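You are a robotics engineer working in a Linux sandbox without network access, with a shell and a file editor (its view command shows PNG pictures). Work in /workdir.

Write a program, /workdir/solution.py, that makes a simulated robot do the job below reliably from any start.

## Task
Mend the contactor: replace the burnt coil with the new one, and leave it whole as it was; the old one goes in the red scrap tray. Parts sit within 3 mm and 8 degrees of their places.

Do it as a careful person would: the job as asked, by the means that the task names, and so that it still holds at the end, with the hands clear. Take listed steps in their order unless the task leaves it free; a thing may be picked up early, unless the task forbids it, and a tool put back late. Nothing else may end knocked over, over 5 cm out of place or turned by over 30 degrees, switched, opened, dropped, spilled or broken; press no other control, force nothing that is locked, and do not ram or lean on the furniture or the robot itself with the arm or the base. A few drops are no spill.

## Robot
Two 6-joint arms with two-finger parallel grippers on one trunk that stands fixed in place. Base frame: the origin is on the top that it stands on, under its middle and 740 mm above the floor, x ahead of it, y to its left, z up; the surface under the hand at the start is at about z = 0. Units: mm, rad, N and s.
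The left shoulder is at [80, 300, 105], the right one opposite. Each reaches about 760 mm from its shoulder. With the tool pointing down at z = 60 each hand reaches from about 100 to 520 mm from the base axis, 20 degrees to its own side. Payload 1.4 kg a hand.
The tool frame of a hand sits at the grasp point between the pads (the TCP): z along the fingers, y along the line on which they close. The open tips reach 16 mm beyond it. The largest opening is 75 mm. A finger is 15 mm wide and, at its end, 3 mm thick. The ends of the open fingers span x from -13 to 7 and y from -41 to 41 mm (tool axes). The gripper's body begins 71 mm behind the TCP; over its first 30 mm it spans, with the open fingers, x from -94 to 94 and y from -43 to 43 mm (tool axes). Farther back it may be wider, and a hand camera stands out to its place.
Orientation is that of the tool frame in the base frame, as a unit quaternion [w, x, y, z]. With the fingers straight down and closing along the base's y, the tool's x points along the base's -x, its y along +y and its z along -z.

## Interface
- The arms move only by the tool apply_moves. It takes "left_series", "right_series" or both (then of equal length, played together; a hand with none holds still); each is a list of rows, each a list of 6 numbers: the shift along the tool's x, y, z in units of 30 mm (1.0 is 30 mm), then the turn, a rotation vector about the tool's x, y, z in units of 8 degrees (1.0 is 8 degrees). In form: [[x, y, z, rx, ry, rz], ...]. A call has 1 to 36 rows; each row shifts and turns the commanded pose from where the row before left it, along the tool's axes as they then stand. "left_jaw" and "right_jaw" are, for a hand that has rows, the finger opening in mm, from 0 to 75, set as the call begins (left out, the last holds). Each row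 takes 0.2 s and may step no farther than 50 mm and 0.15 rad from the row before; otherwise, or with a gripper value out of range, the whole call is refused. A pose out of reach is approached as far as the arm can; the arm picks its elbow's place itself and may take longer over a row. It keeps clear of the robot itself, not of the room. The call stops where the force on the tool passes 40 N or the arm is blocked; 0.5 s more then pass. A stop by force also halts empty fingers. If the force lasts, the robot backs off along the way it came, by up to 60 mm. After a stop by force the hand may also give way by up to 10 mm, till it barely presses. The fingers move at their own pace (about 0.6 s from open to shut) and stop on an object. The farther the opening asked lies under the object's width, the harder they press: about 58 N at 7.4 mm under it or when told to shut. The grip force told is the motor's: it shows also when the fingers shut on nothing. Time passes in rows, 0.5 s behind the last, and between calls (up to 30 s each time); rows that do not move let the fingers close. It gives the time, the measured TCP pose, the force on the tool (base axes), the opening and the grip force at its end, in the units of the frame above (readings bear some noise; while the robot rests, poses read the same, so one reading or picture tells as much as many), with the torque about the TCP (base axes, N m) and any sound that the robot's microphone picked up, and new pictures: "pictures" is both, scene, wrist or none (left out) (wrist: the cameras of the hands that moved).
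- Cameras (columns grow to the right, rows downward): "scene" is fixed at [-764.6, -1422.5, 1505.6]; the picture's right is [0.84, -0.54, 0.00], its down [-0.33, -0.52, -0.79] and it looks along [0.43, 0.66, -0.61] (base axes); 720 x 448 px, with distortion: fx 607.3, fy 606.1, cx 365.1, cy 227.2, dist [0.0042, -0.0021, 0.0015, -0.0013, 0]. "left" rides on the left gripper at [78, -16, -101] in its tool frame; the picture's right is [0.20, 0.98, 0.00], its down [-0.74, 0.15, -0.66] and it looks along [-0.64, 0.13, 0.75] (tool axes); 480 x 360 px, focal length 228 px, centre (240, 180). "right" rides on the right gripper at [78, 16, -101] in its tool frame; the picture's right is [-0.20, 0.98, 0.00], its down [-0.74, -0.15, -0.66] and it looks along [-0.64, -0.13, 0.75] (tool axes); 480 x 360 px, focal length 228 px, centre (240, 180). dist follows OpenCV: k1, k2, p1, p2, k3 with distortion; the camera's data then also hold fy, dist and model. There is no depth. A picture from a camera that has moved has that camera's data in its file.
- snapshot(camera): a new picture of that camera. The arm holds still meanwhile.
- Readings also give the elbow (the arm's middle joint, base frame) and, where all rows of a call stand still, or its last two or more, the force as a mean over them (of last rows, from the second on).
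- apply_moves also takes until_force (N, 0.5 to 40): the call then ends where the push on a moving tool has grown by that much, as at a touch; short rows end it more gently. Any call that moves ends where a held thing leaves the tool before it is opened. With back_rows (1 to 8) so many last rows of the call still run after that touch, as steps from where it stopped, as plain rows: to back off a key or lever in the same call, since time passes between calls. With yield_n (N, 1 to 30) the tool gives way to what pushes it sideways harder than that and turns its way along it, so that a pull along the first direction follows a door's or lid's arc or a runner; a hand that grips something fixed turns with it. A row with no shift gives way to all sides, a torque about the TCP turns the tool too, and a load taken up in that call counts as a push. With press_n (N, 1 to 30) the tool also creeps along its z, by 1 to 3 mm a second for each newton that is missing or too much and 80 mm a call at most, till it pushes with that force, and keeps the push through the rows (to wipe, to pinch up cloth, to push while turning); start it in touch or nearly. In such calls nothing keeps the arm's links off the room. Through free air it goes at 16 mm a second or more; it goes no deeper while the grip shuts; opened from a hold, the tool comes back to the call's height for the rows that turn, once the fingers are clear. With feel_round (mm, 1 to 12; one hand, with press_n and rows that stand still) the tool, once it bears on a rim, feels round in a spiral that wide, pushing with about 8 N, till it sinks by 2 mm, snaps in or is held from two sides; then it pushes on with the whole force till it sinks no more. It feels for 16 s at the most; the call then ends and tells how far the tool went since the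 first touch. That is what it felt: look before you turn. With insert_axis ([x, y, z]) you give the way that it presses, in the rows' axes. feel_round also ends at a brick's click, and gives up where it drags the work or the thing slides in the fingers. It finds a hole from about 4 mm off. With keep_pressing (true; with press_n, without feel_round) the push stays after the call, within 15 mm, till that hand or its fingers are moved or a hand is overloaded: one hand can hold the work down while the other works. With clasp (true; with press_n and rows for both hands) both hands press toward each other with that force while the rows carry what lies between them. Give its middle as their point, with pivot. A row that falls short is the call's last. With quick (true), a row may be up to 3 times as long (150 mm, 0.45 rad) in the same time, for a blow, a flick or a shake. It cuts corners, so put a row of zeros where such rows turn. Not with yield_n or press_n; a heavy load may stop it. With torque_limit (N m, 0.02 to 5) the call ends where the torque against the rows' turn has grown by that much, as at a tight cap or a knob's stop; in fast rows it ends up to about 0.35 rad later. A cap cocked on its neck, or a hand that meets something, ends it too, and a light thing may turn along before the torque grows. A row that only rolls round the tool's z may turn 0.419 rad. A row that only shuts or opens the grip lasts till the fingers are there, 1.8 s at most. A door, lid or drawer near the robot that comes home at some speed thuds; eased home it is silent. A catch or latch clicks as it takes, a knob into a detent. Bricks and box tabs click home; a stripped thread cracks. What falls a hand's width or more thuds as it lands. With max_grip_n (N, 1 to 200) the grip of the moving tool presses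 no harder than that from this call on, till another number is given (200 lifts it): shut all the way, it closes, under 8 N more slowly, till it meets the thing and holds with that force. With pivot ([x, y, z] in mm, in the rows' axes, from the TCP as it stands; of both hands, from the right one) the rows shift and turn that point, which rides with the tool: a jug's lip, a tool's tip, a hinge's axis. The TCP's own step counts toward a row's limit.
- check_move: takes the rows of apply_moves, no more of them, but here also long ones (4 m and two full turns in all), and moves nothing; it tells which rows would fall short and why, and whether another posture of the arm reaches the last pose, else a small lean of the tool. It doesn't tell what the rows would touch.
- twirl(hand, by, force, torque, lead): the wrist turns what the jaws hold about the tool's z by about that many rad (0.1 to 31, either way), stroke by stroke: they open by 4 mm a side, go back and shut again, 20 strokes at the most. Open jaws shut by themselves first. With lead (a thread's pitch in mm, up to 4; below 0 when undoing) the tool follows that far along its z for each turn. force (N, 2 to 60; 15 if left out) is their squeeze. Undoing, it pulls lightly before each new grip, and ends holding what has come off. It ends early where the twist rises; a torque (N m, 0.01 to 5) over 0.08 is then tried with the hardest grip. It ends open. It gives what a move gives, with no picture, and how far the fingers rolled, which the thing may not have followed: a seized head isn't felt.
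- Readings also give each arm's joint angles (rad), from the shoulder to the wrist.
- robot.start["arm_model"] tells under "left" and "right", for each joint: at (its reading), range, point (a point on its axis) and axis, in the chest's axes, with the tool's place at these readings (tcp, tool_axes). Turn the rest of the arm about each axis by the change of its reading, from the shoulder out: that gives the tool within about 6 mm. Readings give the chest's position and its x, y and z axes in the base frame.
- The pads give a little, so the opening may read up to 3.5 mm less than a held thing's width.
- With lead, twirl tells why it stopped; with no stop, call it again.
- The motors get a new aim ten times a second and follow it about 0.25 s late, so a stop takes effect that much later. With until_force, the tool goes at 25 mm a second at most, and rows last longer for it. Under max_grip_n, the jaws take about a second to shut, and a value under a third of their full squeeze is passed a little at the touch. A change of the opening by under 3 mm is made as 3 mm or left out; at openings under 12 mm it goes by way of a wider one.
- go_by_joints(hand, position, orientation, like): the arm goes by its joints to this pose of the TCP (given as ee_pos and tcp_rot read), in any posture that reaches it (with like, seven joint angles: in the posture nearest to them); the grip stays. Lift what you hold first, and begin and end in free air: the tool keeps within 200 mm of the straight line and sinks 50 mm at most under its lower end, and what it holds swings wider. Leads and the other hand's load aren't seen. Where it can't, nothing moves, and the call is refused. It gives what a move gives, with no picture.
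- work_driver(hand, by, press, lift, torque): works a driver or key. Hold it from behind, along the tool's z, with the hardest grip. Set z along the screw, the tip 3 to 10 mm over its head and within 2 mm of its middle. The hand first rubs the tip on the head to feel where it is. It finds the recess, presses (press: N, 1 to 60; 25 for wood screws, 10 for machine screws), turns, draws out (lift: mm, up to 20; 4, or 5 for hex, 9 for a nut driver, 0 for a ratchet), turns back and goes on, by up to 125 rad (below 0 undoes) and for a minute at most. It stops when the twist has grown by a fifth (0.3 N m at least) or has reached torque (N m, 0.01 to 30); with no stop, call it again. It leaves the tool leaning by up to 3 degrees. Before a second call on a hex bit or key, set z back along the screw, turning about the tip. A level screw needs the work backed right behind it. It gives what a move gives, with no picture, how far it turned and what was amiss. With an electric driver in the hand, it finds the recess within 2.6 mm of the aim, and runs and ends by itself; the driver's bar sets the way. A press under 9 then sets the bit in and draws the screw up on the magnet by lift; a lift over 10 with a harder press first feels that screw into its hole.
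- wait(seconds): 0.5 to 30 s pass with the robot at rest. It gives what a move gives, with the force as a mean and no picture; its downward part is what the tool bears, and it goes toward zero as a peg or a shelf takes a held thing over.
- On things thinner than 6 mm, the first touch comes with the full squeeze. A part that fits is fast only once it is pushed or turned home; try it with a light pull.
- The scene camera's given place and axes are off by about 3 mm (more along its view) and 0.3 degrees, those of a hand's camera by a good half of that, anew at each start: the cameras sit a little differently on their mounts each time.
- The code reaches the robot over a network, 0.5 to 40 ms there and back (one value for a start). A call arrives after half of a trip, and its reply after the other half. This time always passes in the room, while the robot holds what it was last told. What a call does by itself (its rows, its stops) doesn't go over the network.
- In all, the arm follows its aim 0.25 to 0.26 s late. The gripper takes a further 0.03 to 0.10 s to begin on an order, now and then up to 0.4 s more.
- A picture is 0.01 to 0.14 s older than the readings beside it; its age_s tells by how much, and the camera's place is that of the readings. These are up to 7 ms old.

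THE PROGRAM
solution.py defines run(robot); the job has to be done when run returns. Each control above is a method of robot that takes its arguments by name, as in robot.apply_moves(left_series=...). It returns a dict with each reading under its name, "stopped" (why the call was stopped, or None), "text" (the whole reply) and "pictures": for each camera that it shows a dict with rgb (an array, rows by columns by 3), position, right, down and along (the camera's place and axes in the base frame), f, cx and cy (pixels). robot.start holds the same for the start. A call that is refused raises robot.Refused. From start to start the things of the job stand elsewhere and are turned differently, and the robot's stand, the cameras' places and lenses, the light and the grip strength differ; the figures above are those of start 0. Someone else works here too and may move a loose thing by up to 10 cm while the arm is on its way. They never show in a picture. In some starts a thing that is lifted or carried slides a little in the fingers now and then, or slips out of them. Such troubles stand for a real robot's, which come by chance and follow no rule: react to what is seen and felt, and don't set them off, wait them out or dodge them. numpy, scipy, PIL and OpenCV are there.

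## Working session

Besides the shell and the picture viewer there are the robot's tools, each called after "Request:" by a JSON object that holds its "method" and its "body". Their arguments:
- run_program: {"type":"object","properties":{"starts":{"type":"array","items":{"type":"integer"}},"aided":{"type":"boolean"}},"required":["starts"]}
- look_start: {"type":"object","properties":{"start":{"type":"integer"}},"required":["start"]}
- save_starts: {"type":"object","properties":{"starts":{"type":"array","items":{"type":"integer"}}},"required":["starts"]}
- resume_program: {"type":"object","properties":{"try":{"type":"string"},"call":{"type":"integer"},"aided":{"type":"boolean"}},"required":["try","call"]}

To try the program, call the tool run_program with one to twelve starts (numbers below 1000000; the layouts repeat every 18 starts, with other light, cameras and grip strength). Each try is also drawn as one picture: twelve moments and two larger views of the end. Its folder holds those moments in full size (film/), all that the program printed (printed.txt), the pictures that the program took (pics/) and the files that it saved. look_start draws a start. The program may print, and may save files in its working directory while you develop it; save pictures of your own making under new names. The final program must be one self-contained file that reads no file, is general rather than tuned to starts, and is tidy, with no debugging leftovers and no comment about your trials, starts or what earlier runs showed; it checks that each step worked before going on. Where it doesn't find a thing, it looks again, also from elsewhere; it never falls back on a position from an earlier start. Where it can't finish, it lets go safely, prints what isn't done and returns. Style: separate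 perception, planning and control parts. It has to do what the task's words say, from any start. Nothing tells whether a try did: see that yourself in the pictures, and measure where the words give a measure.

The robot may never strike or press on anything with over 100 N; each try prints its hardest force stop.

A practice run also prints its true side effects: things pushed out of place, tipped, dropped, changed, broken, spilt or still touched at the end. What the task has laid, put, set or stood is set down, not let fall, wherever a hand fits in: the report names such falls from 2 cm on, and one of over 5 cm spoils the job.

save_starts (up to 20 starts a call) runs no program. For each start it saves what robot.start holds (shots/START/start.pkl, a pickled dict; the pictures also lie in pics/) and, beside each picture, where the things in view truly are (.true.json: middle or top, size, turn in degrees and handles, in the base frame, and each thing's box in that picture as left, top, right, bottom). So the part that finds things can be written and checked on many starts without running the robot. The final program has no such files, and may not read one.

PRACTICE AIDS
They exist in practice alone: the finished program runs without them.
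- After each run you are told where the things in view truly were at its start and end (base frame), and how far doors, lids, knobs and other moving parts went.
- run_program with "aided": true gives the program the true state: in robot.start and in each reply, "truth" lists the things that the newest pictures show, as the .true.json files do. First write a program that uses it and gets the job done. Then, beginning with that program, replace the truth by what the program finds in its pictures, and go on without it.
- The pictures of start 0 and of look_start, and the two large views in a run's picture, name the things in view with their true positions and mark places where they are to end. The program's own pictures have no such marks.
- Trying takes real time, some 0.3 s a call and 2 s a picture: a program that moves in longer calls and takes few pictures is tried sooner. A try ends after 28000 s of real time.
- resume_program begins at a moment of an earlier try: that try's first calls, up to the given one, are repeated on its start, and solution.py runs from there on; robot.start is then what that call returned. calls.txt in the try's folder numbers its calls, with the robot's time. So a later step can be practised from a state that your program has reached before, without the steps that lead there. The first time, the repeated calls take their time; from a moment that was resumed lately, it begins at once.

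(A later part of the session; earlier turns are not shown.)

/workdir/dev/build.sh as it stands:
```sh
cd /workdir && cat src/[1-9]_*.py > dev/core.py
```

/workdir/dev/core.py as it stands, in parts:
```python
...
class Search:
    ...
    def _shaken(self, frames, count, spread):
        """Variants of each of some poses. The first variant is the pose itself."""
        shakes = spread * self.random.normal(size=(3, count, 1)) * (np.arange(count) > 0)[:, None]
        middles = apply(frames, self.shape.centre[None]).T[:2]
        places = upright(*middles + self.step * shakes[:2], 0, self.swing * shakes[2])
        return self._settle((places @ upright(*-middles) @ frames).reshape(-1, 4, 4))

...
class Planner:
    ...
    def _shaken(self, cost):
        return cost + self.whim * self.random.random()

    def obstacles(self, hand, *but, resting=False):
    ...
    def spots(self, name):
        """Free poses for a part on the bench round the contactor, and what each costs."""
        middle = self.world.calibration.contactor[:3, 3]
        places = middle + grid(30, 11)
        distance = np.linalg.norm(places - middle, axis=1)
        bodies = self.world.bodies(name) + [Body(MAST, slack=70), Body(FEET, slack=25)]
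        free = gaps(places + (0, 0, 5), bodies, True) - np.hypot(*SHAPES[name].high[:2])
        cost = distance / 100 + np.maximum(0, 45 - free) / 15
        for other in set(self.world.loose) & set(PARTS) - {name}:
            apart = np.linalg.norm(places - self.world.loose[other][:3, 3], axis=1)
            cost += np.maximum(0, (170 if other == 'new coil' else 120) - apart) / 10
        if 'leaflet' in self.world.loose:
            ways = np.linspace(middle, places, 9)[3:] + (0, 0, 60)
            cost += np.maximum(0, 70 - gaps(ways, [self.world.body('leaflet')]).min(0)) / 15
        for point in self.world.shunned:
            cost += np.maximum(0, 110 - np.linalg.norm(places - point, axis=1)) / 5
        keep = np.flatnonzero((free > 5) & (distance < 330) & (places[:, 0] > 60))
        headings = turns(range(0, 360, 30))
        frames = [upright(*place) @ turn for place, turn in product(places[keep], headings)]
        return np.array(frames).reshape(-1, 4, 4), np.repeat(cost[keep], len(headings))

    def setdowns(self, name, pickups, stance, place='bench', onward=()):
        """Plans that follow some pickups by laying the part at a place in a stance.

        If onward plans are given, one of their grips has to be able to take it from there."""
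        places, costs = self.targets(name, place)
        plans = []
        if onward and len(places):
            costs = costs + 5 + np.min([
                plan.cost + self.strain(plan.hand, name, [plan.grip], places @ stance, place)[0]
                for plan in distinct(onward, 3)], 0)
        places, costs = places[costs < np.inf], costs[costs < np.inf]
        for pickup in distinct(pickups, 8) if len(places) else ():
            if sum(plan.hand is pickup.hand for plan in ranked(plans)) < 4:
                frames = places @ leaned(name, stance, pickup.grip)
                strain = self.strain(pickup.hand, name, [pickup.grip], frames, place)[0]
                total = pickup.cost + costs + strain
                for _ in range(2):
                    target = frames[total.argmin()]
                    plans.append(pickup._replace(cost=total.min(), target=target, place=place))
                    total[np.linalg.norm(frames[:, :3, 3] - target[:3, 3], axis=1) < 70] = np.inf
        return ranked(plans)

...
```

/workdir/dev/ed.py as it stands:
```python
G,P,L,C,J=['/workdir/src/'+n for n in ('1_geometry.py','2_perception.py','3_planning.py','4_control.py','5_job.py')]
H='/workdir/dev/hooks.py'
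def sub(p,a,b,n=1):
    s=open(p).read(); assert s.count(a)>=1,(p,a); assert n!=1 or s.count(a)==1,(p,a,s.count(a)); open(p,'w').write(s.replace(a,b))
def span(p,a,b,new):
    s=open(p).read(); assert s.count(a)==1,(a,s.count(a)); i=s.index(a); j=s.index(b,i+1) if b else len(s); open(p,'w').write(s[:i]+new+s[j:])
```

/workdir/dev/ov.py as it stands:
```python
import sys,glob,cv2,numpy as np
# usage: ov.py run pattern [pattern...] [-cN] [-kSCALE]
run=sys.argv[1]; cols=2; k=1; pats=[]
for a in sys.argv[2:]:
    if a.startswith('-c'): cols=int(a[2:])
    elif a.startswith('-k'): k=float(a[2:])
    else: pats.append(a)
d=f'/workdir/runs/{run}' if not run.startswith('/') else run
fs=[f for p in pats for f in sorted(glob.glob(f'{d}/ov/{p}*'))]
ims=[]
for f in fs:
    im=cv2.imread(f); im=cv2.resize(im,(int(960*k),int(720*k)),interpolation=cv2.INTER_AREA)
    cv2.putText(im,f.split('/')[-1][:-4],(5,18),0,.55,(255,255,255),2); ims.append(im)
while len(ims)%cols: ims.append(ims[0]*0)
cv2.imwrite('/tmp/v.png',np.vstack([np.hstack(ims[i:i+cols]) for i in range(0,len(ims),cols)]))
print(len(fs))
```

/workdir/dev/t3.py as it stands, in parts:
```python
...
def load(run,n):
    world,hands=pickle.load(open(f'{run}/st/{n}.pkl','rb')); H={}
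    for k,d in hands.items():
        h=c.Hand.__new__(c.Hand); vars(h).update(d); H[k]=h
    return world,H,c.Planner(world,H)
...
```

```bash
cd /workdir/dev; export OMP_NUM_THREADS=1 OPENBLAS_NUM_THREADS=1; python - <<'E'
from ed import *
sub(L,"""        return cost + self.whim * self.random.random()
""","""        return cost + self.whim * self.random.random(np.shape(cost))
""")
sub(L,"""                total = pickup.cost + costs + strain
""","""                total = self._shaken(pickup.cost) + self._shaken(costs) + strain
""")
E
sh build.sh; python t3.py '032_start9[23]'; for r in 101 91 97; do grep -n "TROUBLE" ../runs/032_start$r/log.txt; done; sh lg 032_start101 5 45 200
```

```text
   0.3s cost 7.2 right w45 tilt 31 scrap tray [-0.  0.  3.] yaw 90.0 tilt 0.0 gap 21
   0.3s cost 9.6 right w45 tilt 31 bench [-53.6 118.2   9. ] yaw 89.1 tilt 1.4 gap 24
   0.3s cost 10.6 right w45 tilt 31 bench [-145.9  -30.3    5.4] yaw -30.9 tilt 1.4 gap 34
032_start92   1.0s cost 6.1 right w46 tilt 30 scrap tray [-0.  0.  3.] yaw 90.0 tilt 0.0 gap 20
032_start93   1.0s cost 3.4 right w46 tilt 15 scrap tray [-0.  0.  3.] yaw 90.0 tilt 0.0 gap 22
108:[ 43 t 112.8]      TROUBLE Trouble('the cover did not come to rest on the bench')
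330:[120 t 266.6]          TROUBLE Trouble('the burnt coil slipped out of the fingers')
909:[340 t 570.5]      TROUBLE Trouble('the contact carrier does not go into its seat')
311:[121 t 265.9]          TROUBLE Trouble('the burnt coil slipped out of the fingers')
556:[206 t 451.0]          TROUBLE Trouble('the armature slipped out of the fingers')
915:[332 t 692.0]        TROUBLE Trouble('the left arm does not reach there')
[ 5] locate contactor standing r379 merit 6.2 score 4.00 q 0.65 n 479 [ 213.48 -185.19 4.28] yaw -0.8 tilt 3.3 up [0.05 0.03 1. ] 8.0s
[ 5] view scene a=True q=0.61 n=328 innov [ 0.33 -0.19 1.31] [-11.33 -19.34 -5.21] True mah 1/89 q0=0.63
[ 5] view right a=True q=0.65 n=483 innov [ 1.59 -2.89 -1.1 ] [ 8.51 17.34 4.22] True mah 6/109 q0=0.66
[ 5] view left a=True q=0.62 n=237 innov [ 1.2 -0.87 -6.03] [-34.72 -0.28 -2.8 ] True mah 5/122 q0=0.72
[ 5] locate leaflet standing r329 merit 6.5 score 2.86 q 0.71 n 378 [ 450.9 -170.55 0.61] yaw -1.4 tilt 0.9 up [-0. 0.01 1. ] ERR [-0.3 0.4 1.1] yaw 0.1 3.1s
[ 5] locate scrap tray standing r419 merit 3.7 score 1.35 q 0.55 n 77 [ 221.78 -474.78 -1.5 ] yaw 1.1 tilt 0.2 up [0. 0. 1.] ERR [ 8.3 -7.1 -1.5] yaw 1.7 3.0s
[ 5] locate new coil standing r419 merit -9.0 score -9.00 q 0.00 n 0 [0. 0. 0.] yaw 0.0 tilt 0.0 up [0. 0. 1.] ERR [-299.8 -37.3 0.1] yaw -27.5 2.1s
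[ 5] > hunt new coil
[ 5] > look_round 0
[ 5] > feasible left
[ 6] move right 12r d=[ 63.26 -138.05 -30.72] -> [ 220.6 -407.2 189.4] F[ 1.3 0.9 -0.9] w74.9 g0.1 
[ 8] move left 16r d=[-268.18 -3.87 85.87] -> [218.9 5.8 150.3] F[ 0.5 1. -1. ] w74.9 g0.1 
[ 9] view left a=True q=0.63 n=201 innov [-1.27 0.16 0.12] [11.26 -5.9 8.78] True mah 15/94 q0=0.66
[ 9] > feasible left
[ 10] move right 4r d=[0.84 6.04 1.63] -> [ 223.1 -403.6 190.5] F[-0.5 -0.6 0.3] w74.9 g0.0 
[ 12] move left 18r d=[ 22.89 -33.35 -9.38] -> [194.5 27.2 156.5] F[ 0.8 -2. 1.3] w74.9 g0.0 
[ 13] view left a=True q=0.63 n=398 innov [-0.63 0.86 -0.3 ] [ 0.72 2.69 -0.51] True mah 5/98 q0=0.64
[ 14] view scene a=True q=0.65 n=211 innov [ 0.08 -0.16 0.08] [ 0.28 -0.99 -1. ] True mah 0/95 q0=0.66
[ 14] locate new coil standing r219 merit 5.0 score 2.99 q 0.50 n 139 [300.87 27.78 -2.63] yaw 27.5 tilt 0.4 up [-0.01 -0. 1. ] ERR [ 1.9 -1.7 -2.6] yaw -0.5 2.1s
[ 14] > bring cover bench
[ 14] > take cover bench
[ 14] > approach cover bench
[ 14] > choose cover bench
[ 14] transfers ['cover', 'bench'] 4 plans 0.1s
[ 14] plan cost 14.1 right w58 grip-tilt 10 bench target [ 76.81 -503.36 0. ] yaw -60.0 tilt 0.0
[ 14] plan cost 14.7 right w58 grip-tilt 10 bench target [196.81 -53.36 0. ] yaw 30.0 tilt 0.0
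[ 14] > feasible right
[ 15] move left 19r d=[155.37 370.4 -89.3 ] -> [210.3 408.2 190.2] F[ 1.4 -0.4 0.6] w74.9 g0.1 
[ 17] move right 12r d=[ 30.56 213.1 11.88] -> [ 201.5 -189.1 181.3] F[ 0.2 -0.1 -0.7] w74.9 g0.1 
[ 18] view right a=True q=0.82 n=474 innov [ 0.47 1.01 -0.3 ] [-5.11 -1.15 0.68] True mah 7/190 q0=0.82
[ 18] sits cover True q 0.81 n 326 rel [ 0.15 0.05 -0.23] [ 0.05 -0.05 -0.07] ERR [ 0.1 0. -0.2] yaw -0.1
[ 18] > feasible right
[ 20] move right 5r d=[ 7.01 -2.09 21.31] -> [ 199.6 -189.9 160.4] F[0.2 1.1 0. ] w74.9 g0.0 
[ 20] > feel_down
[ 21] move right 7r d=[ 3.3 -0.67 15.49] -> [ 200.5 -189.5 145.4] F[0.2 1. 0.4] w74.9 g0.0 
[ 22] move right 7r d=[ 2.83 -0.45 15. ] -> [ 201.7 -189.2 129.7] F[-0.2 1. 1. ] w74.9 g0.0 
[ 23] move right 7r d=[ 3.14 -0.63 15.28] -> [ 201.3 -189.2 115.3] F[0.7 0.1 0.8] w74.9 g0.0 
[ 24] move right 7r d=[ 3.58 -1.3 16.03] -> [ 200.3 -188.6 99.8] F[-0.2 0.5 0.9] w74.9 g0.0 
[ 25] move right 7r d=[ 2.14 -1.83 14.96] -> [ 201.5 -188.7 82.8] F[-0.4 0.3 1.4] w74.9 g0.0 
[ 26] view right a=True q=0.66 n=745 innov [ 0.15 -0.06 -0.35] [-3.19 -2.25 -0.95] True mah 15/124 q0=0.66
[ 27] move right 4r d=[ 7.54 -1.84 -0.92] -> [ 196.5 -189.6 81.8] F[ 0.5 -0.6 -0.1] w74.9 g0.1 
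[ 27] > grasp cover
[ 28] move right 4r d=[ 0. 0. -0.] {'right_jaw': 48.0} -> [ 196.3 -189.2 81.7] F[ 1. -1.4 -0.2] w57.6 g50.2 
[ 28] > unsnap
[ 29] move right 4r d=[-1.3 -0.43 -3.86] -> [ 196.5 -189.4 81.8] F[ 0.8 0.2 -0.6] w57.6 g49.1 
[ 30] move right 4r d=[-1.17 0.36 -3.83] -> [ 196.5 -189.9 81.9] F[ 0.4 0.7 -5.6] w57.6 g49.4 
[ 31] move right 4r d=[-0.97 0.61 -3.85] -> [ 195.9 -189.7 82.2] F[-1.4 -2. -9.7] w57.6 g49.9 
[ 32] move right 4r d=[-0.13 -0.76 -4.11] -> [ 195.9 -190. 82.4] F[ 1. 0.1 -14.2] w57.6 g49.6 
[ 33] move right 4r d=[-1.27 0.31 -3.81] -> [ 194.1 -191.1 95.6] F[ 0.9 -0.8 -3.5] w57.6 g50.0 HEARD pop 
[ 33] > rise 98.52 25
[ 34] move right 6r d=[ -7.69 0.51 -18.38] -> [ 195.5 -192.1 114.2] F[ 0.6 0.7 -3. ] w57.6 g49.3 
[ 35] move right 4r d=[-0.27 4.65 -0.97] -> [ 195.9 -190.6 116.5] F[ 0.8 0.4 -2.8] w57.6 g49.8 
[ 36] move right 6r d=[ -3.79 -1.05 -19.34] -> [ 196.2 -191.1 136.3] F[-0.9 -0.6 -3.3] w57.6 g49.7 
[ 37] move right 6r d=[ -4.36 1.94 -21.43] -> [ 196.7 -190.3 158.8] F[-1.3 -0.5 -3.9] w57.6 g49.6 
[ 38] move right 6r d=[ -4.03 0.29 -20.44] -> [ 196.4 -190.4 178.5] F[-0.8 -1.4 -3.4] w57.6 g49.6 
[ 39] view right a=True q=0.83 n=103 innov [-0.25 -0.2 -0.11] [ 2.62 1.15 -0.62] True mah 2/196 q0=0.86
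[ 39] held cover True q 0.61 n 508 change [-0.11 -0.25 0.19] [-0.86 -0.37 0.08] rel [ -1.04 -1.26 123.91] [-0.5 -0.31 0.62] ERR [0.7 1.1 1. ] yaw 0.6
[ 39] > rise 1.1143810938855978
[ 39] > put_down bench right
[ 39] > carry right
[ 40] move right 32r d=[ -34.82 -344.88 96.85] -> [ 87.5 -513.8 85.4] F[ 0.3 1.6 -2.8] w57.6 g48.9 
[ 41] view right a=False q=0.00 n=0 innov [0. 0. 0.] [0. 0. 0.] None
[ 41] held cover True q 0.54 n 509 change [-0.04 0.02 -0.07] [-0.03 -0.02 0.02] rel [-114.55 -300.45 30.35] [ 0.11 -0.29 -59.56] ERR [-11.8 -2.4 2.4] yaw 0.4
[ 41] > check_spot cover
[ 41] bare True 0/666 of 5040
[ 41] > set_down
[ 41] > feel_down
[ 42] move right 8r d=[ 9.79 1.4 17.1 ] -> [ 88. -512.9 81.1] F[-1.1 1.2 8.1] w57.6 g49.4 
[ 43] move right 4r d=[ 1.16 -0.03 4.86] -> [ 88. -512.4 80.7] F[-2.4 2. 11.2] w57.6 g49.7 
[ 43] TROUBLE Trouble('the cover did not come to rest on the bench')
[ 43] > recover
[ 43] > back_off left
[ 44] move left 4r d=[-2.75 2.03 -0.27] -> [210.6 407.7 190.1] F[-0.7 -0.6 -0.9] w74.9 g0.0 
[ 44] > rise -25.3369173363769
[ 44] > back_off right
[ 45] move right 6r d=[ -4.68 -0.44 -17.03] -> [ 88.2 -513. 81.4] F[-0.3 0.4 -0.2] w57.6 g49.3 
[ 45] > rise 5.144544288469216 25
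[ 45] > unload right
```

```bash
cd /workdir/dev; export OMP_NUM_THREADS=1 OPENBLAS_NUM_THREADS=1; sh lg 032_start101 45 62 200; python ov.py 032_start101 005_view_scene 041_held 014_view_scene 005_view_right -k0.8; python - <<'E'
import pickle,glob
seen={}
for f in sorted(glob.glob('/workdir/runs/032_start101/vw/*.pkl'))[:30]:
    for k,t in pickle.load(open(f,'rb'))['truth'].items():
        s=(t['centre'],t.get('yaw'),t.get('size'))
        if seen.get(k)!=s and 'coil' not in k and 'cover' not in k: print(f[-14:],k,s); seen[k]=s
E
grep -n "plan cost.*bench target" ../runs/028_start83/log.txt | head -4;  grep -n "did not come" -B6 ../runs/028_start83/log.txt | cut -c1-200; sed -n '/^MAST/,/^class/p' ../src/1_geometry.py
```

```text
[ 45] move right 6r d=[ -4.68 -0.44 -17.03] -> [ 88.2 -513. 81.4] F[-0.3 0.4 -0.2] w57.6 g49.3 
[ 45] > rise 5.144544288469216 25
[ 45] > unload right
[ 46] view right a=False q=0.00 n=0 innov [0. 0. 0.] [0. 0. 0.] None
[ 46] held cover True q 0.51 n 508 change [-0.13 -0.1 0. ] [0.01 0. 0.02] rel [-114.13 -300.65 25.84] [ -0.77 -0.94 -59.57] ERR [-11.5 -2.8 2.9] yaw 0.4
[ 46] unloadings [] 2 plans 5.6s
[ 46] plan cost 7.7 right w58 grip-tilt 9 bench target [193.16 -54.56 0.02] yaw 30.0 tilt 0.0
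[ 46] plan cost 8.4 right w58 grip-tilt 9 bench target [ 373.16 -474.56 0.02] yaw -30.0 tilt 0.0
[ 46] > feasible right
[ 46] NOT feasible
[ 46] > feasible right
[ 47] > put_down bench right
[ 47] > carry right
[ 48] move right 32r d=[-172.79 270.77 48.79] -> [ 389.2 -467.6 86.5] F[-1. 1.2 -2.9] w57.6 g49.4 
[ 49] view right a=False q=0.00 n=0 innov [0. 0. 0.] [0. 0. 0.] None
[ 49] held cover True q 0.47 n 509 change [ 0.01 -0.01 0. ] [ 0.03 -0.01 -0.03] rel [ 180.64 -268.46 28.91] [ -0.17 0.07 -30.03] ERR [-8.3 -7.4 -1.1] yaw -0.0
[ 49] > check_spot cover
[ 49] bare True 0/558 of 5040
[ 49] > set_down
[ 49] > feel_down
[ 50] move right 6r d=[ 2.68 -0.69 12.95] -> [ 390.7 -467.6 75.3] F[ 0.6 -0.3 -0.9] w57.6 g49.8 
[ 51] move right 6r d=[ 2.59 -2.17 13.31] -> [ 390.9 -469.4 61. ] F[ 0. 0.1 -1. ] w57.6 g49.8 
[ 52] move right 4r d=[ 0.9 -0.15 3.9 ] -> [ 390.9 -468.9 56.9] F[ 0.1 -0.5 -0.9] w57.6 g49.3 
[ 53] move right 4r d=[ 0.9 -0.15 3.9 ] -> [ 390.9 -469.1 56.6] F[-0.8 -0.4 3.2] w57.6 g49.2 
[ 54] move right 4r d=[ 0.9 -0.15 3.9 ] -> [ 390.7 -468.7 56.2] F[0.7 0.4 6.9] w57.6 g49.6 
[ 54] > release
[ 55] move right 5r d=[ -4.02 1.62 -11.12] -> [ 390.9 -468.3 56.9] F[-1.4 -0.1 -0.9] w57.6 g49.0 
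[ 56] move right 4r d=[0. 0. 0.] {'right_jaw': 75.0} -> [ 391.1 -468.1 56.9] F[-1.2 0.2 -0.8] w74.6 g0.0 
[ 56] > rise 76.93480731370647
[ 57] move right 9r d=[-18.66 4.28 -76.41] -> [ 392.6 -467.4 134.2] F[-1.4 0.8 -1.3] w74.6 g0.0 
[ 58] view right a=False q=0.00 n=0 innov [0. 0. 0.] [0. 0. 0.] None
[ 58] locate cover standing r25 merit 5.8 score 1.97 q 0.68 n 382 [ 375.61 -475.77 -0.84] yaw -29.9 tilt 0.7 up [ 0. -0.01 1. ] ERR [-7.5 -7.4 -0.8] yaw 0.6 1.5s
[ 58] locate cover standing r159 merit 5.8 score 1.97 q 0.68 n 382 [ 375.61 -475.77 -0.84] yaw -29.9 tilt 0.7 up [ 0. -0.01 1. ] ERR [-7.5 -7.4 -0.8] yaw 0.6 1.2s
[ 58] > bring contact carrier bench
[ 58] > take contact carrier bench
[ 58] > approach contact carrier bench
[ 58] > choose contact carrier bench
[ 58] transfers ['contact carrier', 'bench'] 4 plans 0.1s
[ 58] plan cost 11.3 right w36 grip-tilt 5 bench target [163.16 -54.56 0. ] yaw 30.0 tilt 0.0
[ 58] plan cost 11.5 right w36 grip-tilt 15 bench target [163.16 -54.56 0. ] yaw 30.0 tilt 0.0
[ 58] > feasible right
[ 60] move right 4r d=[ 0. -0. -0.] {'right_jaw': 54.0} -> [ 392.6 -467.4 137. ] F[-1.4 1.2 -0.6] w53.8 g0.1 
[ 61] move right 18r d=[276.36 209.55 -54.86] -> [ 199.7 -189.2 155.4] F[ 0.8 -0.1 -0.1] w53.8 g0.0 
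[ 62] view right a=True q=0.80 n=338 innov [0.07 0.58 0.46] [-1.27 0.62 1. ] True mah 2/174 q0=0.81
[ 62] sits contact carrier True q 0.79 n 314 rel [ 0.14 0.12 -0.93] [0.54 0.04 0.02] ERR [ 0.2 -0.1 -1.7] yaw 0.0
[ 62] > feasible right
4
w/000_left.pkl contactor leaflet ([455.0, -173.0, 133.0], -91.0, [420.0, 193.0, 265.0])
w/000_left.pkl red scrap tray ([220.0, -470.0, 20.0], -90.0, [120.0, 150.0, 40.0])
w/000_left.pkl parts box ([520.0, -670.0, 25.0], -96.0, [110.0, 80.0, 50.0])
w/005_left.pkl contact carrier ([200.0, -200.0, 91.0], -90.0, [36.0, 68.0, 40.0])
/039_right.pkl steel armature ([200.0, -200.0, 67.0], -90.0, [20.0, 88.0, 23.0])
/046_right.pkl red scrap tray ([220.0, -471.0, 20.0], -90.0, [120.0, 150.0, 40.0])
/073_right.pkl contact carrier ([198.0, -200.0, 120.0], -90.0, [36.0, 68.0, 40.0])
/075_right.pkl contact carrier ([170.0, -53.0, 51.0], -60.0, [36.0, 68.0, 40.0])
/084_right.pkl contact carrier ([172.0, -51.0, 20.0], -59.0, [36.0, 68.0, 40.0])
/097_right.pkl steel armature ([197.0, -201.0, 95.0], -90.0, [20.0, 88.0, 23.0])
/099_right.pkl steel armature ([295.0, -346.0, 41.0], -59.0, [20.0, 88.0, 23.0])
/107_right.pkl steel armature ([296.0, -347.0, 12.0], -59.0, [20.0, 88.0, 23.0])
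43:[ 13 t  52.1]            plan cost 13.9 right w58 grip-tilt 10 bench target [  75.73 -503.54    0.  ] yaw -60.0 tilt 0.0
44:[ 13 t  52.1]            plan cost 14.8 right w58 grip-tilt 10 bench target [195.73 -53.54   0.  ] yaw 30.0 tilt 0.0
124:[ 45 t 119.0]      plan cost 7.8 right w58 grip-tilt 10 bench target [194.57 -53.84   0.02] yaw 30.0 tilt 0.0
125:[ 45 t 119.0]      plan cost 8.8 right w58 grip-tilt 10 bench target [ 374.57 -473.84    0.02] yaw -30.0 tilt 0.0
104-[ 40 t 111.5]        bare True 0/468 of 5040
105-[ 40 t 111.5]      > go 4
106-[ 40 t 111.5]      > set_down
107-[ 40 t 111.5]        > feel_down
108-[ 41 t 114.6]          move right 6r d=[ 3.17 -0.6  13.2 ]  -> [  87.5 -513.9   80.4] F[-1.5  0.2  6.1] w57.7 g49.3   
109-[ 42 t 116.0]          move right 4r d=[ 1.24 -0.02  4.84]  -> [  87.9 -513.5   79.9] F[-2.   0.9 11. ] w57.7 g49.6   
110:[ 42 t 116.0]      TROUBLE Trouble('the cover did not come to rest on the bench')
MAST = rods_shape([((0, 0, 0), (0, 0, 50), 47), ((0, 0, 50), (0, 0, 90), 36),
                   ((0, 0, 85), (-165, 0, 541), 21), ((-165, 0, 541), (-165, 0, 660), 23),
                   ((-121, -68, 661), (-121, 68, 661), 36)])
FEET = rods_shape([((60, y, 0), (60, y, 130), 55) for y in (-300, 300)],
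                  [(24, 96, y - 100, y + 100, 0, 35) for y in (-300, 300)])

# A shape at a pose, and by how much it may reach beyond its model.
Body = namedtuple('Body', 'shape pose slack', defaults=(np.eye(4), 1.))

HANDS = {'left': 1, 'right': -1}
JOINTS = [0, 1, 3, 4, 5, 6]


class Kinematics:
```

View /tmp/v.png

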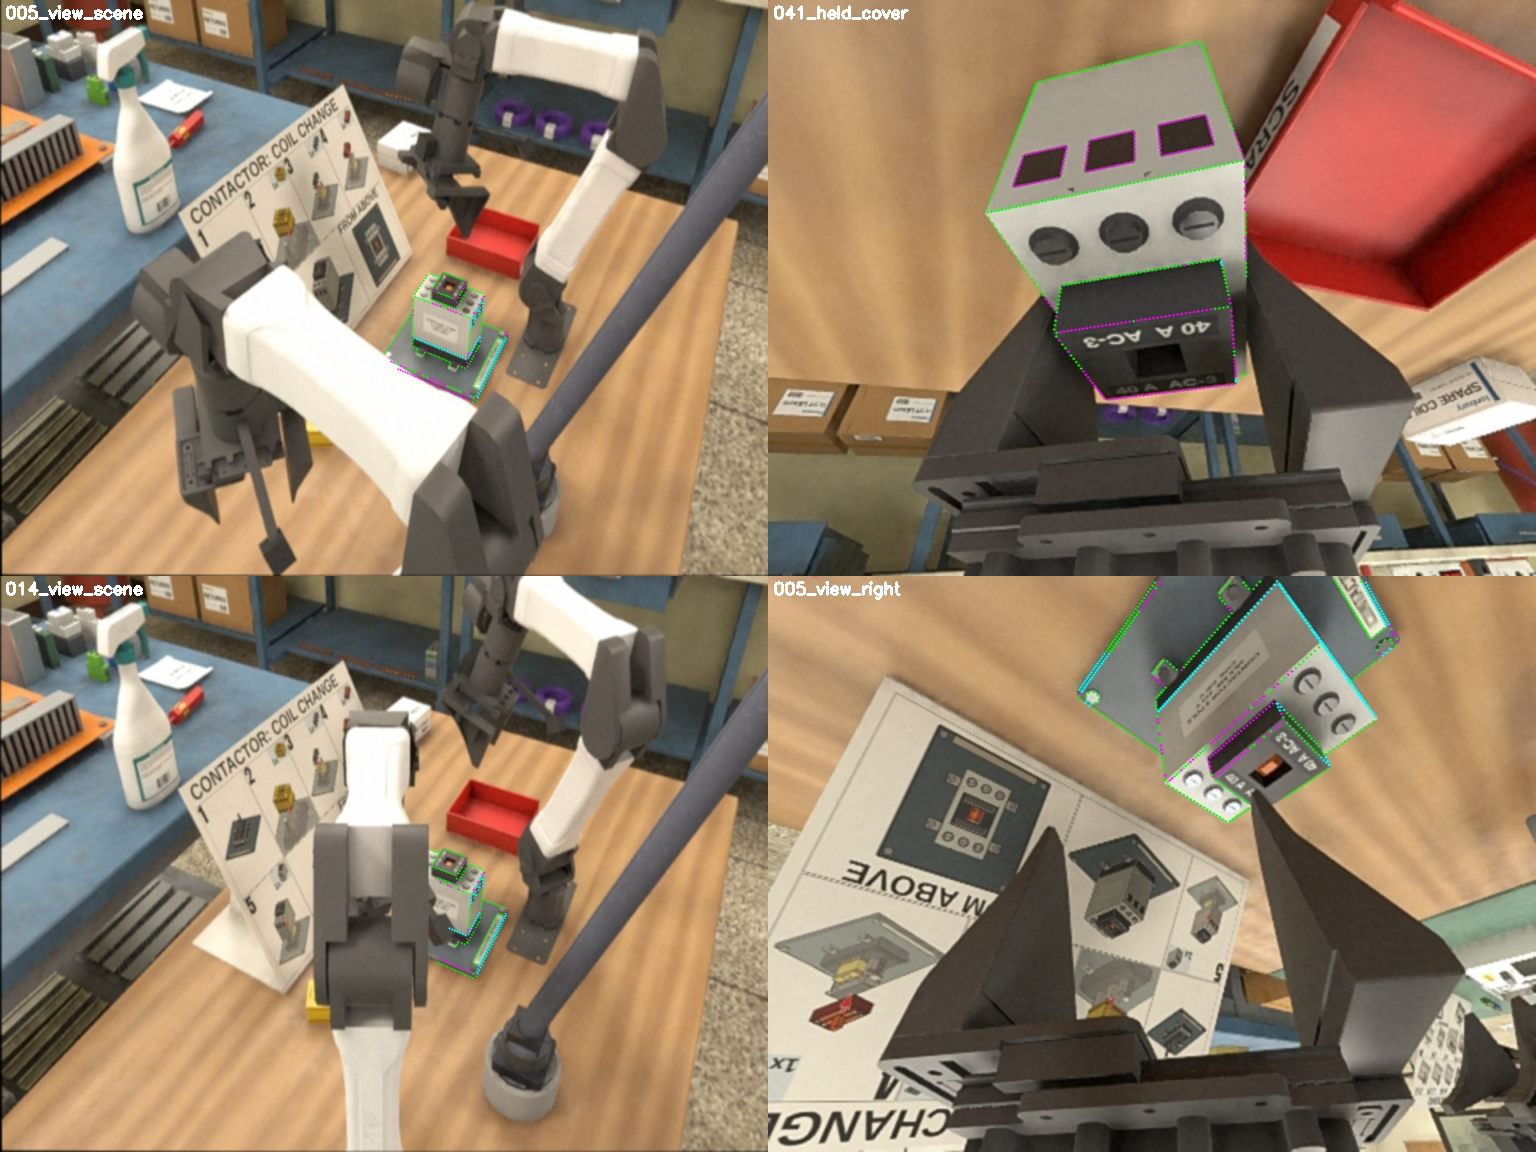

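```bash
cd /workdir/dev; export OMP_NUM_THREADS=1 OPENBLAS_NUM_THREADS=1; python - <<'E'
from ed import *
sub(L,"""        keep = np.flatnonzero((free > 5) & (distance < 330) & (places[:, 0] > 60))
""","""        margin = distance / 13 - 6   # far from the contactor, a hand knows less well where it is
        keep = np.flatnonzero((free > margin) & (distance < 330) & (places[:, 0] > 60))
""")
E
sh build.sh; cat dry.py | head -40; (timeout 500 python dry.py 11 15 5 > /tmp/d1.txt 2>&1 &  timeout 500 python dry.py 12 16 7 > /tmp/d2.txt 2>&1; wait); cut -c1-200 /tmp/d1.txt /tmp/d2.txt
```

```text
"""plan a whole job without the robot, from the state after the survey"""
import pickle,sys,glob,time,numpy as np
import core as c
from core import *
from routeck import state
tot=[]
for L in map(int,sys.argv[1:]):
    run=[d for d in sorted(glob.glob('/workdir/runs/02[3-8]*')) if int(d.split('start')[1])%18==L][-1].split('/')[-1]
    w,H=next(s for s in (state(run,n) for n in range(6,40)) if not s[0].lost); P=Planner(w,H); j=Job.__new__(Job); j.world=w; out=[]; t0=time.time()
    def setj(h,q): h.reading=q-w.calibration.joint_errors(h.side)
    for k in range(14):
        if not j.steps_left(): break
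        for h in H.values(): setj(h,P.rest(h)); h.load=None
        name,place=j.steps_left()[0]; plans=P.transfers(name,place); p=plans[0]; h=p.hand
        fr,src=w.pose(name),w.place_of(name); lift=P.lift(name,fr,src)
        setj(h,h.arm.solve(raised(fr@p.grip.pose,lift))[0]); h.load,h.load_pose,h.opening=name,inv(p.grip.pose),p.grip.width; w.forget(name)
        up=PARTS[name].gates[0]+3 if p.place=='contactor' else P.lift(name,p.target,p.place)
        path=P.route(h,h.arm.solve(raised(p.target@p.grip.pose,up))[0]); Z=h.arm.tool(path)[:,:3,3]
        over=Z[:,2].max()-Z[[0,-1],2].max(); ln=np.linalg.norm(np.diff(Z,axis=0),axis=1).sum(); tot.append((over,ln))
        out.append(f'{name[-7:-3]}{h.side[0].upper()} c{p.cost:.0f} +{over:.0f} l{ln:.0f}'+(f' ({p.target[0,3]:.0f},{p.target[1,3]:.0f})' if p.place=='bench' else ''))
        if p.place=='contactor': w.seated+=(name,)
        else: w.put(name,p.target)
    print(L,' | '.join(out),f'{time.time()-t0:.0f}s',flush=True)
print(np.mean(tot,0),np.max(tot,0),len(tot))
11 coR c15 +19 l220 (196,-54) | carrR c11 +0 l380 (76,-504) | rmatR c12 +13 l425 (376,-474) | nt cR c7 +20 l305 | ew cL c17 +27 l169 (196,96) | ew cR c7 +46 l404 | rmatR c6 +19 l368 | carrR c8 +0 l381
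15 coR c13 +20 l348 (235,100) | carrR c10 +15 l387 (85,-500) | rmatR c11 +40 l492 (385,-440) | nt cR c5 +20 l288 | ew cR c4 +20 l216 | rmatR c5 +15 l367 | carrR c6 +0 l374 | coR c8 +20 l347 5s
5 coR c8 +12 l345 (215,150) | carrR c4 +0 l193 (335,-300) | rmatR c6 +22 l354 (485,-420) | nt cR c2 +11 l309 | ew cR c3 +20 l183 | rmatR c2 +29 l366 | carrR c1 +20 l202 | coR c4 +20 l358 7s
[ 18. 320.] [ 46. 492.] 25
12 coR c12 +13 l345 (232,201) | carrR c7 +20 l203 (232,-219) | rmatR c9 +29 l388 (382,-369) | nt cR c5 +11 l306 | ew cR c2 +20 l202 | rmatR c1 +4 l438 | carrR c4 +20 l202 | coR c6 +20 l336 6s
16 coR c10 +0 l383 (377,-369) | carrR c6 +5 l214 (287,-249) | rmatL c7 +3 l332 (257,201) | nt cR c4 +15 l318 | ew cR c2 +20 l202 | rmatL c4 +1 l348 | carrR c2 +6 l203 | coR c4 +0 l379 10s
7 coR c8 +20 l232 (229,128) | carrR c5 +20 l223 (289,-202) | rmatL c6 +42 l378 (349,218) | nt cR c6 +20 l313 | ew cL c8 +37 l331 | rmatL c2 +38 l381 | carrR c2 +20 l222 | coR c5 +20 l234 8s
[ 17. 296.] [ 42. 438.] 24
```

```bash
cd /workdir/dev; grep -n "> bring\|> fit_in" ../runs/032_start91/log.txt; sh lg 032_start91 170 345 190 | grep -E "held|sits|HEARD|release|> sink|TROUBLE|bring"
```

```text
17:[  5 t  11.9]  > bring cover bench
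103:[ 42 t 103.8]  > bring contact carrier bench
173:[ 69 t 154.8]  > bring armature bench
241:[ 93 t 200.6]  > bring burnt coil scrap tray
321:[124 t 268.4]  > bring new coil contactor
364:[139 t 298.8]    > fit_in left
400:[153 t 323.1]  > bring armature contactor
443:[167 t 349.0]    > fit_in left
482:[181 t 371.8]  > bring contact carrier contactor
522:[194 t 395.7]    > fit_in left
974:[360 t 609.7]  > bring armature bench
1038:[382 t 645.8]  > bring armature contactor
1077:[394 t 666.9]    > fit_in left
1122:[411 t 692.9]  > bring contact carrier contactor
1165:[425 t 716.2]    > fit_in left
1364:[505 t 827.4]  > bring cover contactor
1408:[520 t 854.9]    > fit_in left
[171] held armature True q 0.59 n 105 change [ 0.01 0. -0. ] [ 0.08 0.05 -0.04] rel [ 0.03 0.98 64.62] [0.37 0.32 0.09] ERR [ 4.1 0.9 -5.1] yaw 0.1
[173] held armature True q 0.62 n 105 change [-0. 0.05 -0.01] [-0.09 -0.01 0.06] rel [ 0.7 0.13 64.84] [0.1 0.3 0.13] ERR [ 3.8 1.1 -4.9] yaw 0.1
[173] > sink 0 left
[177] held armature True q 0.58 n 105 change [ 0.01 0.01 -0.01] [ 0.01 0.02 -0.01] rel [ 0.2 -0.15 56.52] [ 0.01 -0.52 -0.01] ERR [ 4.1 0.8 -5.2] yaw -0.0
[177] > release
[181] sits armature True q 0.70 n 113 rel [-1.05 -0.42 0.95] [-0.33 0.18 0.54] ERR [ 3. 0.6 -5.3] yaw 0.5
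[181] > bring contact carrier contactor
[194] held contact carrier True q 0.66 n 275 change [-0.47 -0.01 0. ] [-0.82 0.02 -0.09] rel [-146.81 33.69 30.63] [ -0.8 -0.5 -60.82] ERR [-1.8 1. 0.9] yaw 0.2
[196] held contact carrier True q 0.65 n 270 change [0.06 0.2 0.01] [ 0. -0.02 -0.28] rel [ 0.74 -1.71 100.22] [-0.16 -0.01 -0.1 ] ERR [-0.3 0.3 -1.5] yaw -0.1
[196] > sink 12 left
[199] held contact carrier True q 0.68 n 270 change [ 0.02 -0.03 -0.03] [ 0.02 -0.03 -0.04] rel [ 0.24 0.37 83.29] [0.04 0.06 0.03] ERR [ 0.3 0.4 -1.5] yaw 0.0
[199] > sink 0 left
[202] held contact carrier True q 0.68 n 269 change [0.04 0.01 0.02] [ 0.05 -0.01 0.05] rel [ 0.65 -0.74 80.71] [-0.71 -0.47 0.07] ERR [ 0.5 -0.5 -1. ] yaw 0.1
[204] held contact carrier True q 0.69 n 270 change [-0.01 -0. -0. ] [-0.01 -0.02 0.03] rel [ 0.65 -0.61 81.07] [-0.75 -0.43 0.11] ERR [ 0.5 -0.4 -0.7] yaw 0.1
[206] held contact carrier True q 0.67 n 266 change [-0.1 0.36 0.09] [-0.43 -0.05 0.14] rel [-0.43 -0.4 81.07] [-0.74 0.02 0.33] ERR [-0.4 -0.1 -0.7] yaw 0.3
[206] > sink 0 left
[209] held contact carrier True q 0.68 n 265 change [ 0.01 0.05 -0. ] [-0.01 -0. -0.01] rel [-0.41 -0.56 80.86] [-0.8 -0.27 0.17] ERR [-0.5 -0.3 -0.9] yaw 0.2
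[211] held contact carrier True q 0.68 n 266 change [ 0.01 -0.01 -0. ] [0.01 0. 0. ] rel [-0.38 -0.44 81.09] [-0.85 -0.27 0.18] ERR [-0.5 -0.2 -0.7] yaw 0.2
[213] held contact carrier True q 0.67 n 266 change [-0. 0.01 -0. ] [-0. -0.01 0. ] rel [-0.4 -0.41 81.01] [-0.82 -0.24 -0.02] ERR [-0.5 -0.1 -0.7] yaw -0.0
[215] held contact carrier True q 0.67 n 269 change [-0.01 -0. -0.01] [ 0.01 -0. -0.01] rel [-0.38 -0.39 80.99] [-0.83 -0.23 -0.02] ERR [-0.5 -0.1 -0.8] yaw -0.0
[217] held contact carrier True q 0.68 n 270 change [ 0. -0.01 0. ] [ 0. -0. -0.01] rel [-0.37 -0.39 80.99] [-0.83 -0.23 -0.02] ERR [-0.4 -0.1 -0.8] yaw -0.0
[217] > sink 0 left
[220] held contact carrier True q 0.68 n 266 change [0.01 0.01 0.01] [-0. 0. 0.01] rel [-0.32 -0.47 80.82] [-0.8 -0.27 0.03] ERR [-0.4 -0.2 -0.9] yaw 0.0
[222] held contact carrier True q 0.68 n 267 change [ 0. -0. -0.03] [ 0. -0.01 0.03] rel [-0.4 -0.41 81.2 ] [-0.81 -0.26 -0.07] ERR [-0.5 -0.1 -0.6] yaw -0.1
[224] held contact carrier True q 0.67 n 268 change [ 0. -0.01 0.01] [ 0.02 0.01 -0.03] rel [-0.25 -0.35 81.02] [-0.83 -0.23 -0.01] ERR [-0.3 -0.1 -0.7] yaw -0.0
[226] held contact carrier True q 0.67 n 266 change [ 0.03 -0.01 -0.02] [ 0.02 -0. -0.02] rel [-0.17 -0.26 80.98] [-0.81 -0.21 -0.11] ERR [-0.2 0. -0.8] yaw -0.1
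[228] held contact carrier True q 0.67 n 267 change [-0.02 0.03 0.02] [-0.02 0. 0. ] rel [-0.24 -0.31 80.99] [-0.83 -0.18 -0.1 ] ERR [-0.3 -0. -0.8] yaw -0.1
[230] held contact carrier True q 0.68 n 266 change [ 0. -0.01 -0.02] [-0.01 -0.01 0.03] rel [-0.26 -0.32 81.02] [-0.83 -0.18 -0.12] ERR [-0.3 -0. -0.7] yaw -0.1
[232] held contact carrier True q 0.68 n 266 change [ 0. -0.01 0. ] [ 0.02 0.01 -0.01] rel [-0.24 -0.32 81.02] [-0.82 -0.19 -0.12] ERR [-0.3 -0. -0.7] yaw -0.1
[232] > sink 0 left
[235] held contact carrier True q 0.67 n 266 change [-0.02 0.05 0.01] [-0.03 -0. -0.01] rel [-0.26 -0.51 80.82] [-0.8 -0.21 -0.08] ERR [-0.3 -0.2 -0.9] yaw -0.1
[237] held contact carrier True q 0.67 n 267 change [ 0.01 -0.01 -0.01] [ 0. -0.01 0.03] rel [-0.34 -0.44 81.21] [-0.81 -0.23 -0.08] ERR [-0.4 -0.2 -0.5] yaw -0.1
[239] held contact carrier True q 0.67 n 266 change [ 0. -0.02 -0.01] [ 0.01 -0. -0. ] rel [-0.18 -0.38 81.05] [-0.82 -0.21 -0.07] ERR [-0.2 -0.1 -0.7] yaw -0.1
[241] held contact carrier True q 0.67 n 268 change [0.01 0. 0.01] [ 0.01 0. -0.01] rel [-0.13 -0.43 80.91] [-0.82 -0.23 -0.15] ERR [-0.2 -0.2 -0.8] yaw -0.2
[243] held contact carrier True q 0.68 n 266 change [-0.01 0.01 -0.01] [-0.02 -0.01 0.03] rel [-0.12 -0.34 80.96] [-0.85 -0.19 -0.12] ERR [-0.2 -0. -0.8] yaw -0.1
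[245] held contact carrier True q 0.67 n 267 change [ 0. -0.01 0. ] [ 0. -0. -0.] rel [-0.18 -0.38 80.99] [-0.85 -0.2 -0.12] ERR [-0.2 -0.1 -0.8] yaw -0.1
[247] held contact carrier True q 0.67 n 271 change [-0.01 -0.01 -0. ] [ 0.03 0.01 -0.02] rel [-0.16 -0.38 80.98] [-0.87 -0.21 -0.12] ERR [-0.2 -0.1 -0.8] yaw -0.1
[249] held contact carrier True q 0.66 n 270 change [ 0.01 0. -0.01] [-0. -0. -0.] rel [-0.18 -0.38 80.99] [-0.85 -0.21 -0.13] ERR [-0.2 -0.1 -0.8] yaw -0.1
[250] > sink 0 left
[253] held contact carrier True q 0.67 n 266 change [-0.02 0.01 0.02] [-0. 0. 0.] rel [-0.15 -0.37 80.92] [-1.02 -0.45 -0.07] ERR [-0.3 -0. -0.8] yaw -0.1
[255] held contact carrier True q 0.66 n 268 change [ 0.01 -0.03 -0.02] [0.03 0. 0. ] rel [-0.21 -0.39 81.3 ] [-1.07 -0.42 -0.16] ERR [-0.3 -0. -0.5] yaw -0.2
[257] held contact carrier True q 0.66 n 271 change [0. 0.01 0. ] [ 0. -0. -0.01] rel [-0.14 -0.39 81.13] [-1.05 -0.41 -0.14] ERR [-0.3 -0. -0.6] yaw -0.1
[259] held contact carrier True q 0.67 n 269 change [ 0.01 -0.01 -0. ] [ 0. -0. 0.02] rel [-0.11 -0.39 81.09] [-1.04 -0.42 -0.13] ERR [-0.2 -0. -0.7] yaw -0.1
[261] held contact carrier True q 0.65 n 268 change [-0.01 0. -0.01] [-0.01 0. 0. ] rel [-0.11 -0.4 81.07] [-1.05 -0.42 -0.14] ERR [-0.3 -0. -0.7] yaw -0.1
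[263] held contact carrier True q 0.67 n 266 change [0.01 0.01 0. ] [-0. -0. 0.01] rel [-0.11 -0.4 81.07] [-1.04 -0.42 -0.14] ERR [-0.3 -0. -0.7] yaw -0.1
[265] held contact carrier True q 0.66 n 271 change [ 0. -0.01 0.01] [ 0.01 0. -0.01] rel [-0.1 -0.39 81.06] [-1.04 -0.43 -0.13] ERR [-0.2 -0. -0.7] yaw -0.1
[267] held contact carrier True q 0.66 n 266 change [ 0. -0.01 0. ] [-0. -0. 0.] rel [-0.11 -0.4 81.06] [-1.03 -0.44 -0.13] ERR [-0.3 -0. -0.7] yaw -0.1
[268] > sink 0 left
[271] held contact carrier True q 0.67 n 269 change [-0. 0.04 -0. ] [-0.01 0. 0. ] rel [-0.04 -0.45 80.9 ] [-1.01 -0.48 -0.09] ERR [-0.2 -0.1 -0.9] yaw -0.1
[273] held contact carrier True q 0.66 n 266 change [ 0.01 -0. -0. ] [ 0.01 -0. 0.01] rel [-0.15 -0.43 81.32] [-1.05 -0.42 -0.17] ERR [-0.3 -0.1 -0.4] yaw -0.2
[275] held contact carrier True q 0.66 n 264 change [ 0.06 -0.32 -0.07] [ 0.4 0.05 -0.13] rel [ 1.39 -0.32 82.5 ] [-0.03 -0.37 -0.21] ERR [ 0.3 -0.3 -1.3] yaw -0.2
[275] > sink 0 left
[278] held contact carrier True q 0.67 n 269 change [ 0.03 -0.09 -0.04] [ 0.07 -0. 0.03] rel [ 0.96 -0.17 80.69] [-0.63 -0.37 -0.15] ERR [ 0.8 0. -1.1] yaw -0.1
[280] held contact carrier True q 0.66 n 264 change [-0. 0.03 0.01] [ 0.02 0.01 -0.03] rel [ 0.8 -0.24 81.04] [-0.63 -0.36 -0.18] ERR [ 0.7 -0. -0.7] yaw -0.2
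[282] held contact carrier True q 0.67 n 269 change [-0.04 0.12 0.03] [-0.13 -0.01 0.05] rel [-0.83 0.39 80.84] [-0.65 0.21 0.29] ERR [ 0.2 0.6 -0.9] yaw 0.3
[282] > sink 0 left
[285] held contact carrier True q 0.66 n 269 change [ 0.03 -0.03 -0.02] [ 0.07 0.01 -0.02] rel [-1.06 -0.07 80.52] [-0.85 -0.47 0.15] ERR [ 0.8 0.2 -1.2] yaw 0.2
[287] held contact carrier True q 0.66 n 270 change [-0.01 0.01 -0. ] [-0.02 -0.01 0.03] rel [-1.1 0.08 80.92] [-0.9 -0.43 0.19] ERR [ 0.8 0.4 -0.8] yaw 0.2
[289] held contact carrier True q 0.67 n 271 change [0.01 0.09 0. ] [-0.13 -0.04 0.04] rel [-0.62 0.44 81.59] [ 0.05 0.19 -0.16] ERR [ 0.4 -0.6 -1.2] yaw -0.2
[291] held contact carrier True q 0.67 n 270 change [-0.02 -0.04 0.01] [0.05 0.02 0.01] rel [ 0.47 0.12 82.2 ] [-0.06 0.01 -0.16] ERR [ 0.5 0.1 -1.5] yaw -0.2
[293] held contact carrier True q 0.66 n 270 change [ 0.03 0. -0.04] [ 0.01 -0.01 -0.02] rel [ 1.2 0.58 82.1 ] [ 0.12 -0.22 0.14] ERR [ 0.1 -0.5 -1.6] yaw 0.1
[293] > sink 0 left
[296] held contact carrier True q 0.68 n 269 change [-0.04 -0.03 0.05] [ 0.05 0.03 -0.02] rel [ 1.04 0.5 80.74] [-0.62 -0.46 -0.08] ERR [ 0.9 -0.3 -1. ] yaw -0.1
[298] held contact carrier True q 0.68 n 269 change [-0.02 0.02 -0. ] [-0.01 -0. 0.01] rel [ 0.96 0.45 81.1 ] [-0.66 -0.45 -0.09] ERR [-0.2 -0.3 -0.7] yaw -0.1
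[300] held contact carrier True q 0.67 n 271 change [ 0.07 0.02 -0.01] [0.02 0.02 0. ] rel [-1.87 0.86 80.85] [-0.6 0.31 -0.19] ERR [ 0.2 0.1 -0.9] yaw -0.2
[300] > sink 0 left
[303] held contact carrier True q 0.67 n 265 change [-0.04 0. 0. ] [ 0.03 0.01 -0.01] rel [-1.87 0.68 80.48] [-0.47 -0.34 -0.16] ERR [ 0. -0.2 -1.3] yaw -0.2
[305] held contact carrier True q 0.68 n 265 change [-0.02 0.04 0.02] [-0.05 -0.01 0.04] rel [-1.99 0.75 80.81] [-0.59 -0.34 -0.21] ERR [-0.1 -0.1 -0.9] yaw -0.2
[307] held contact carrier True q 0.67 n 264 change [ 0.02 -0.06 -0.02] [ 0.06 -0. 0.03] rel [ 0.89 0.08 81.2 ] [ 0.03 -0.04 -0.31] ERR [ 0.9 0.1 -1.5] yaw -0.3
[309] held contact carrier True q 0.66 n 264 change [-0. 0.05 0.02] [-0.06 -0.01 0.03] rel [ 2.17 0.01 81.9 ] [ 0.08 -0.29 -0.15] ERR [ 0.1 -0. -0.9] yaw -0.1
[309] > sink 0 left
[312] held contact carrier True q 0.66 n 264 change [-0.03 0.03 0.02] [ 0.02 0.03 -0.01] rel [ 2.4 -0.18 80.79] [-0.34 -0.23 -0.07] ERR [ 0.3 -0.1 -1. ] yaw -0.1
[314] held contact carrier True q 0.64 n 264 change [0.02 0.16 0. ] [-0.19 -0.04 0.07] rel [ 1.53 0.38 81.09] [-0.38 -0.11 -0.09] ERR [ 0.5 -0.5 -0.7] yaw -0.1
[316] held contact carrier True q 0.67 n 265 change [ 0.04 -0.25 -0.06] [ 0.3 0.04 -0.08] rel [ 1.06 1.01 80.91] [-0.21 -0.2 0.12] ERR [-0. 0.1 -0.8] yaw 0.1
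[318] held contact carrier True q 0.68 n 264 change [-0.01 0.14 0.04] [-0.15 -0.01 0.04] rel [-0.2 1.19 80.84] [-0.25 0.25 0.13] ERR [-0.1 0.3 -0.9] yaw 0.1
[318] > sink 0 left
[321] held contact carrier True q 0.67 n 264 change [-0.01 -0.03 -0.02] [ 0.06 0.01 -0.03] rel [-0.24 0.97 80.65] [-0.65 -0.49 -0.21] ERR [ 0.6 0.2 -1.1] yaw -0.2
[323] held contact carrier True q 0.68 n 271 change [-0.01 0.03 0. ] [-0.01 0. 0.01] rel [-0.22 1.09 80.91] [-0.73 -0.46 -0.16] ERR [ 0.6 0.3 -0.8] yaw -0.2
[325] held contact carrier True q 0.68 n 271 change [ 0.06 -0.01 -0.01] [ 0.05 0. -0.01] rel [-3.08 0.53 80.75] [-0.33 -0.35 -0.26] ERR [-0.2 -0.4 -1. ] yaw -0.3
[327] held contact carrier True q 0.68 n 264 change [-0.05 -0.05 0.03] [0.02 0.01 0.01] rel [-2.83 0.16 80.74] [-0.54 -0.38 0.31] ERR [ 0. 0.3 -1. ] yaw 0.3
[327] > sink 0 left
[330] held contact carrier True q 0.68 n 270 change [ 0. -0.04 -0.01] [-0.01 0. -0. ] rel [-2.73 0.17 77.5 ] [-0.35 -0.35 0.1 ] ERR [ 0.2 0.3 -1.3] yaw 0.1
[333] held contact carrier True q 0.67 n 271 change [ 0.02 0.06 -0. ] [-0.11 -0.03 0.07] rel [-3.49 0.98 83.89] [-0.03 -0.22 0.07] ERR [ 0.4 -0. -0.9] yaw 0.1
[335] held contact carrier True q 0.64 n 268 change [-0.03 0.04 0.01] [-0. -0.01 -0. ] rel [ 2.62 -0.33 83.76] [0.05 0.28 0.17] ERR [ 0.7 -0.3 -1. ] yaw 0.2
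[337] held contact carrier True q 0.65 n 271 change [ 0.01 -0.06 0.02] [ 0.01 -0. 0.01] rel [ 4.93 -0.01 84.83] [ 0.35 -0.48 -0.15] ERR [-0.2 -0.1 -0.9] yaw -0.1
[337] > sink 0 left
[340] held contact carrier True q 0.66 n 264 change [-0. -0.06 -0.04] [ 0.15 0.03 -0.05] rel [ 3.86 0.51 77.47] [ 0. -0.34 0.02] ERR [ 0.7 0.5 -1.3] yaw 0.0
[340] TROUBLE Trouble('the contact carrier does not go into its seat')
[344] held contact carrier True q 0.67 n 265 change [0.04 0.03 0.02] [-0.05 -0.02 0.07] rel [ 3.11 0.99 93.67] [ 0.17 -0.14 0.08] ERR [ 0.1 -0.1 -0.1] yaw 0.1
```

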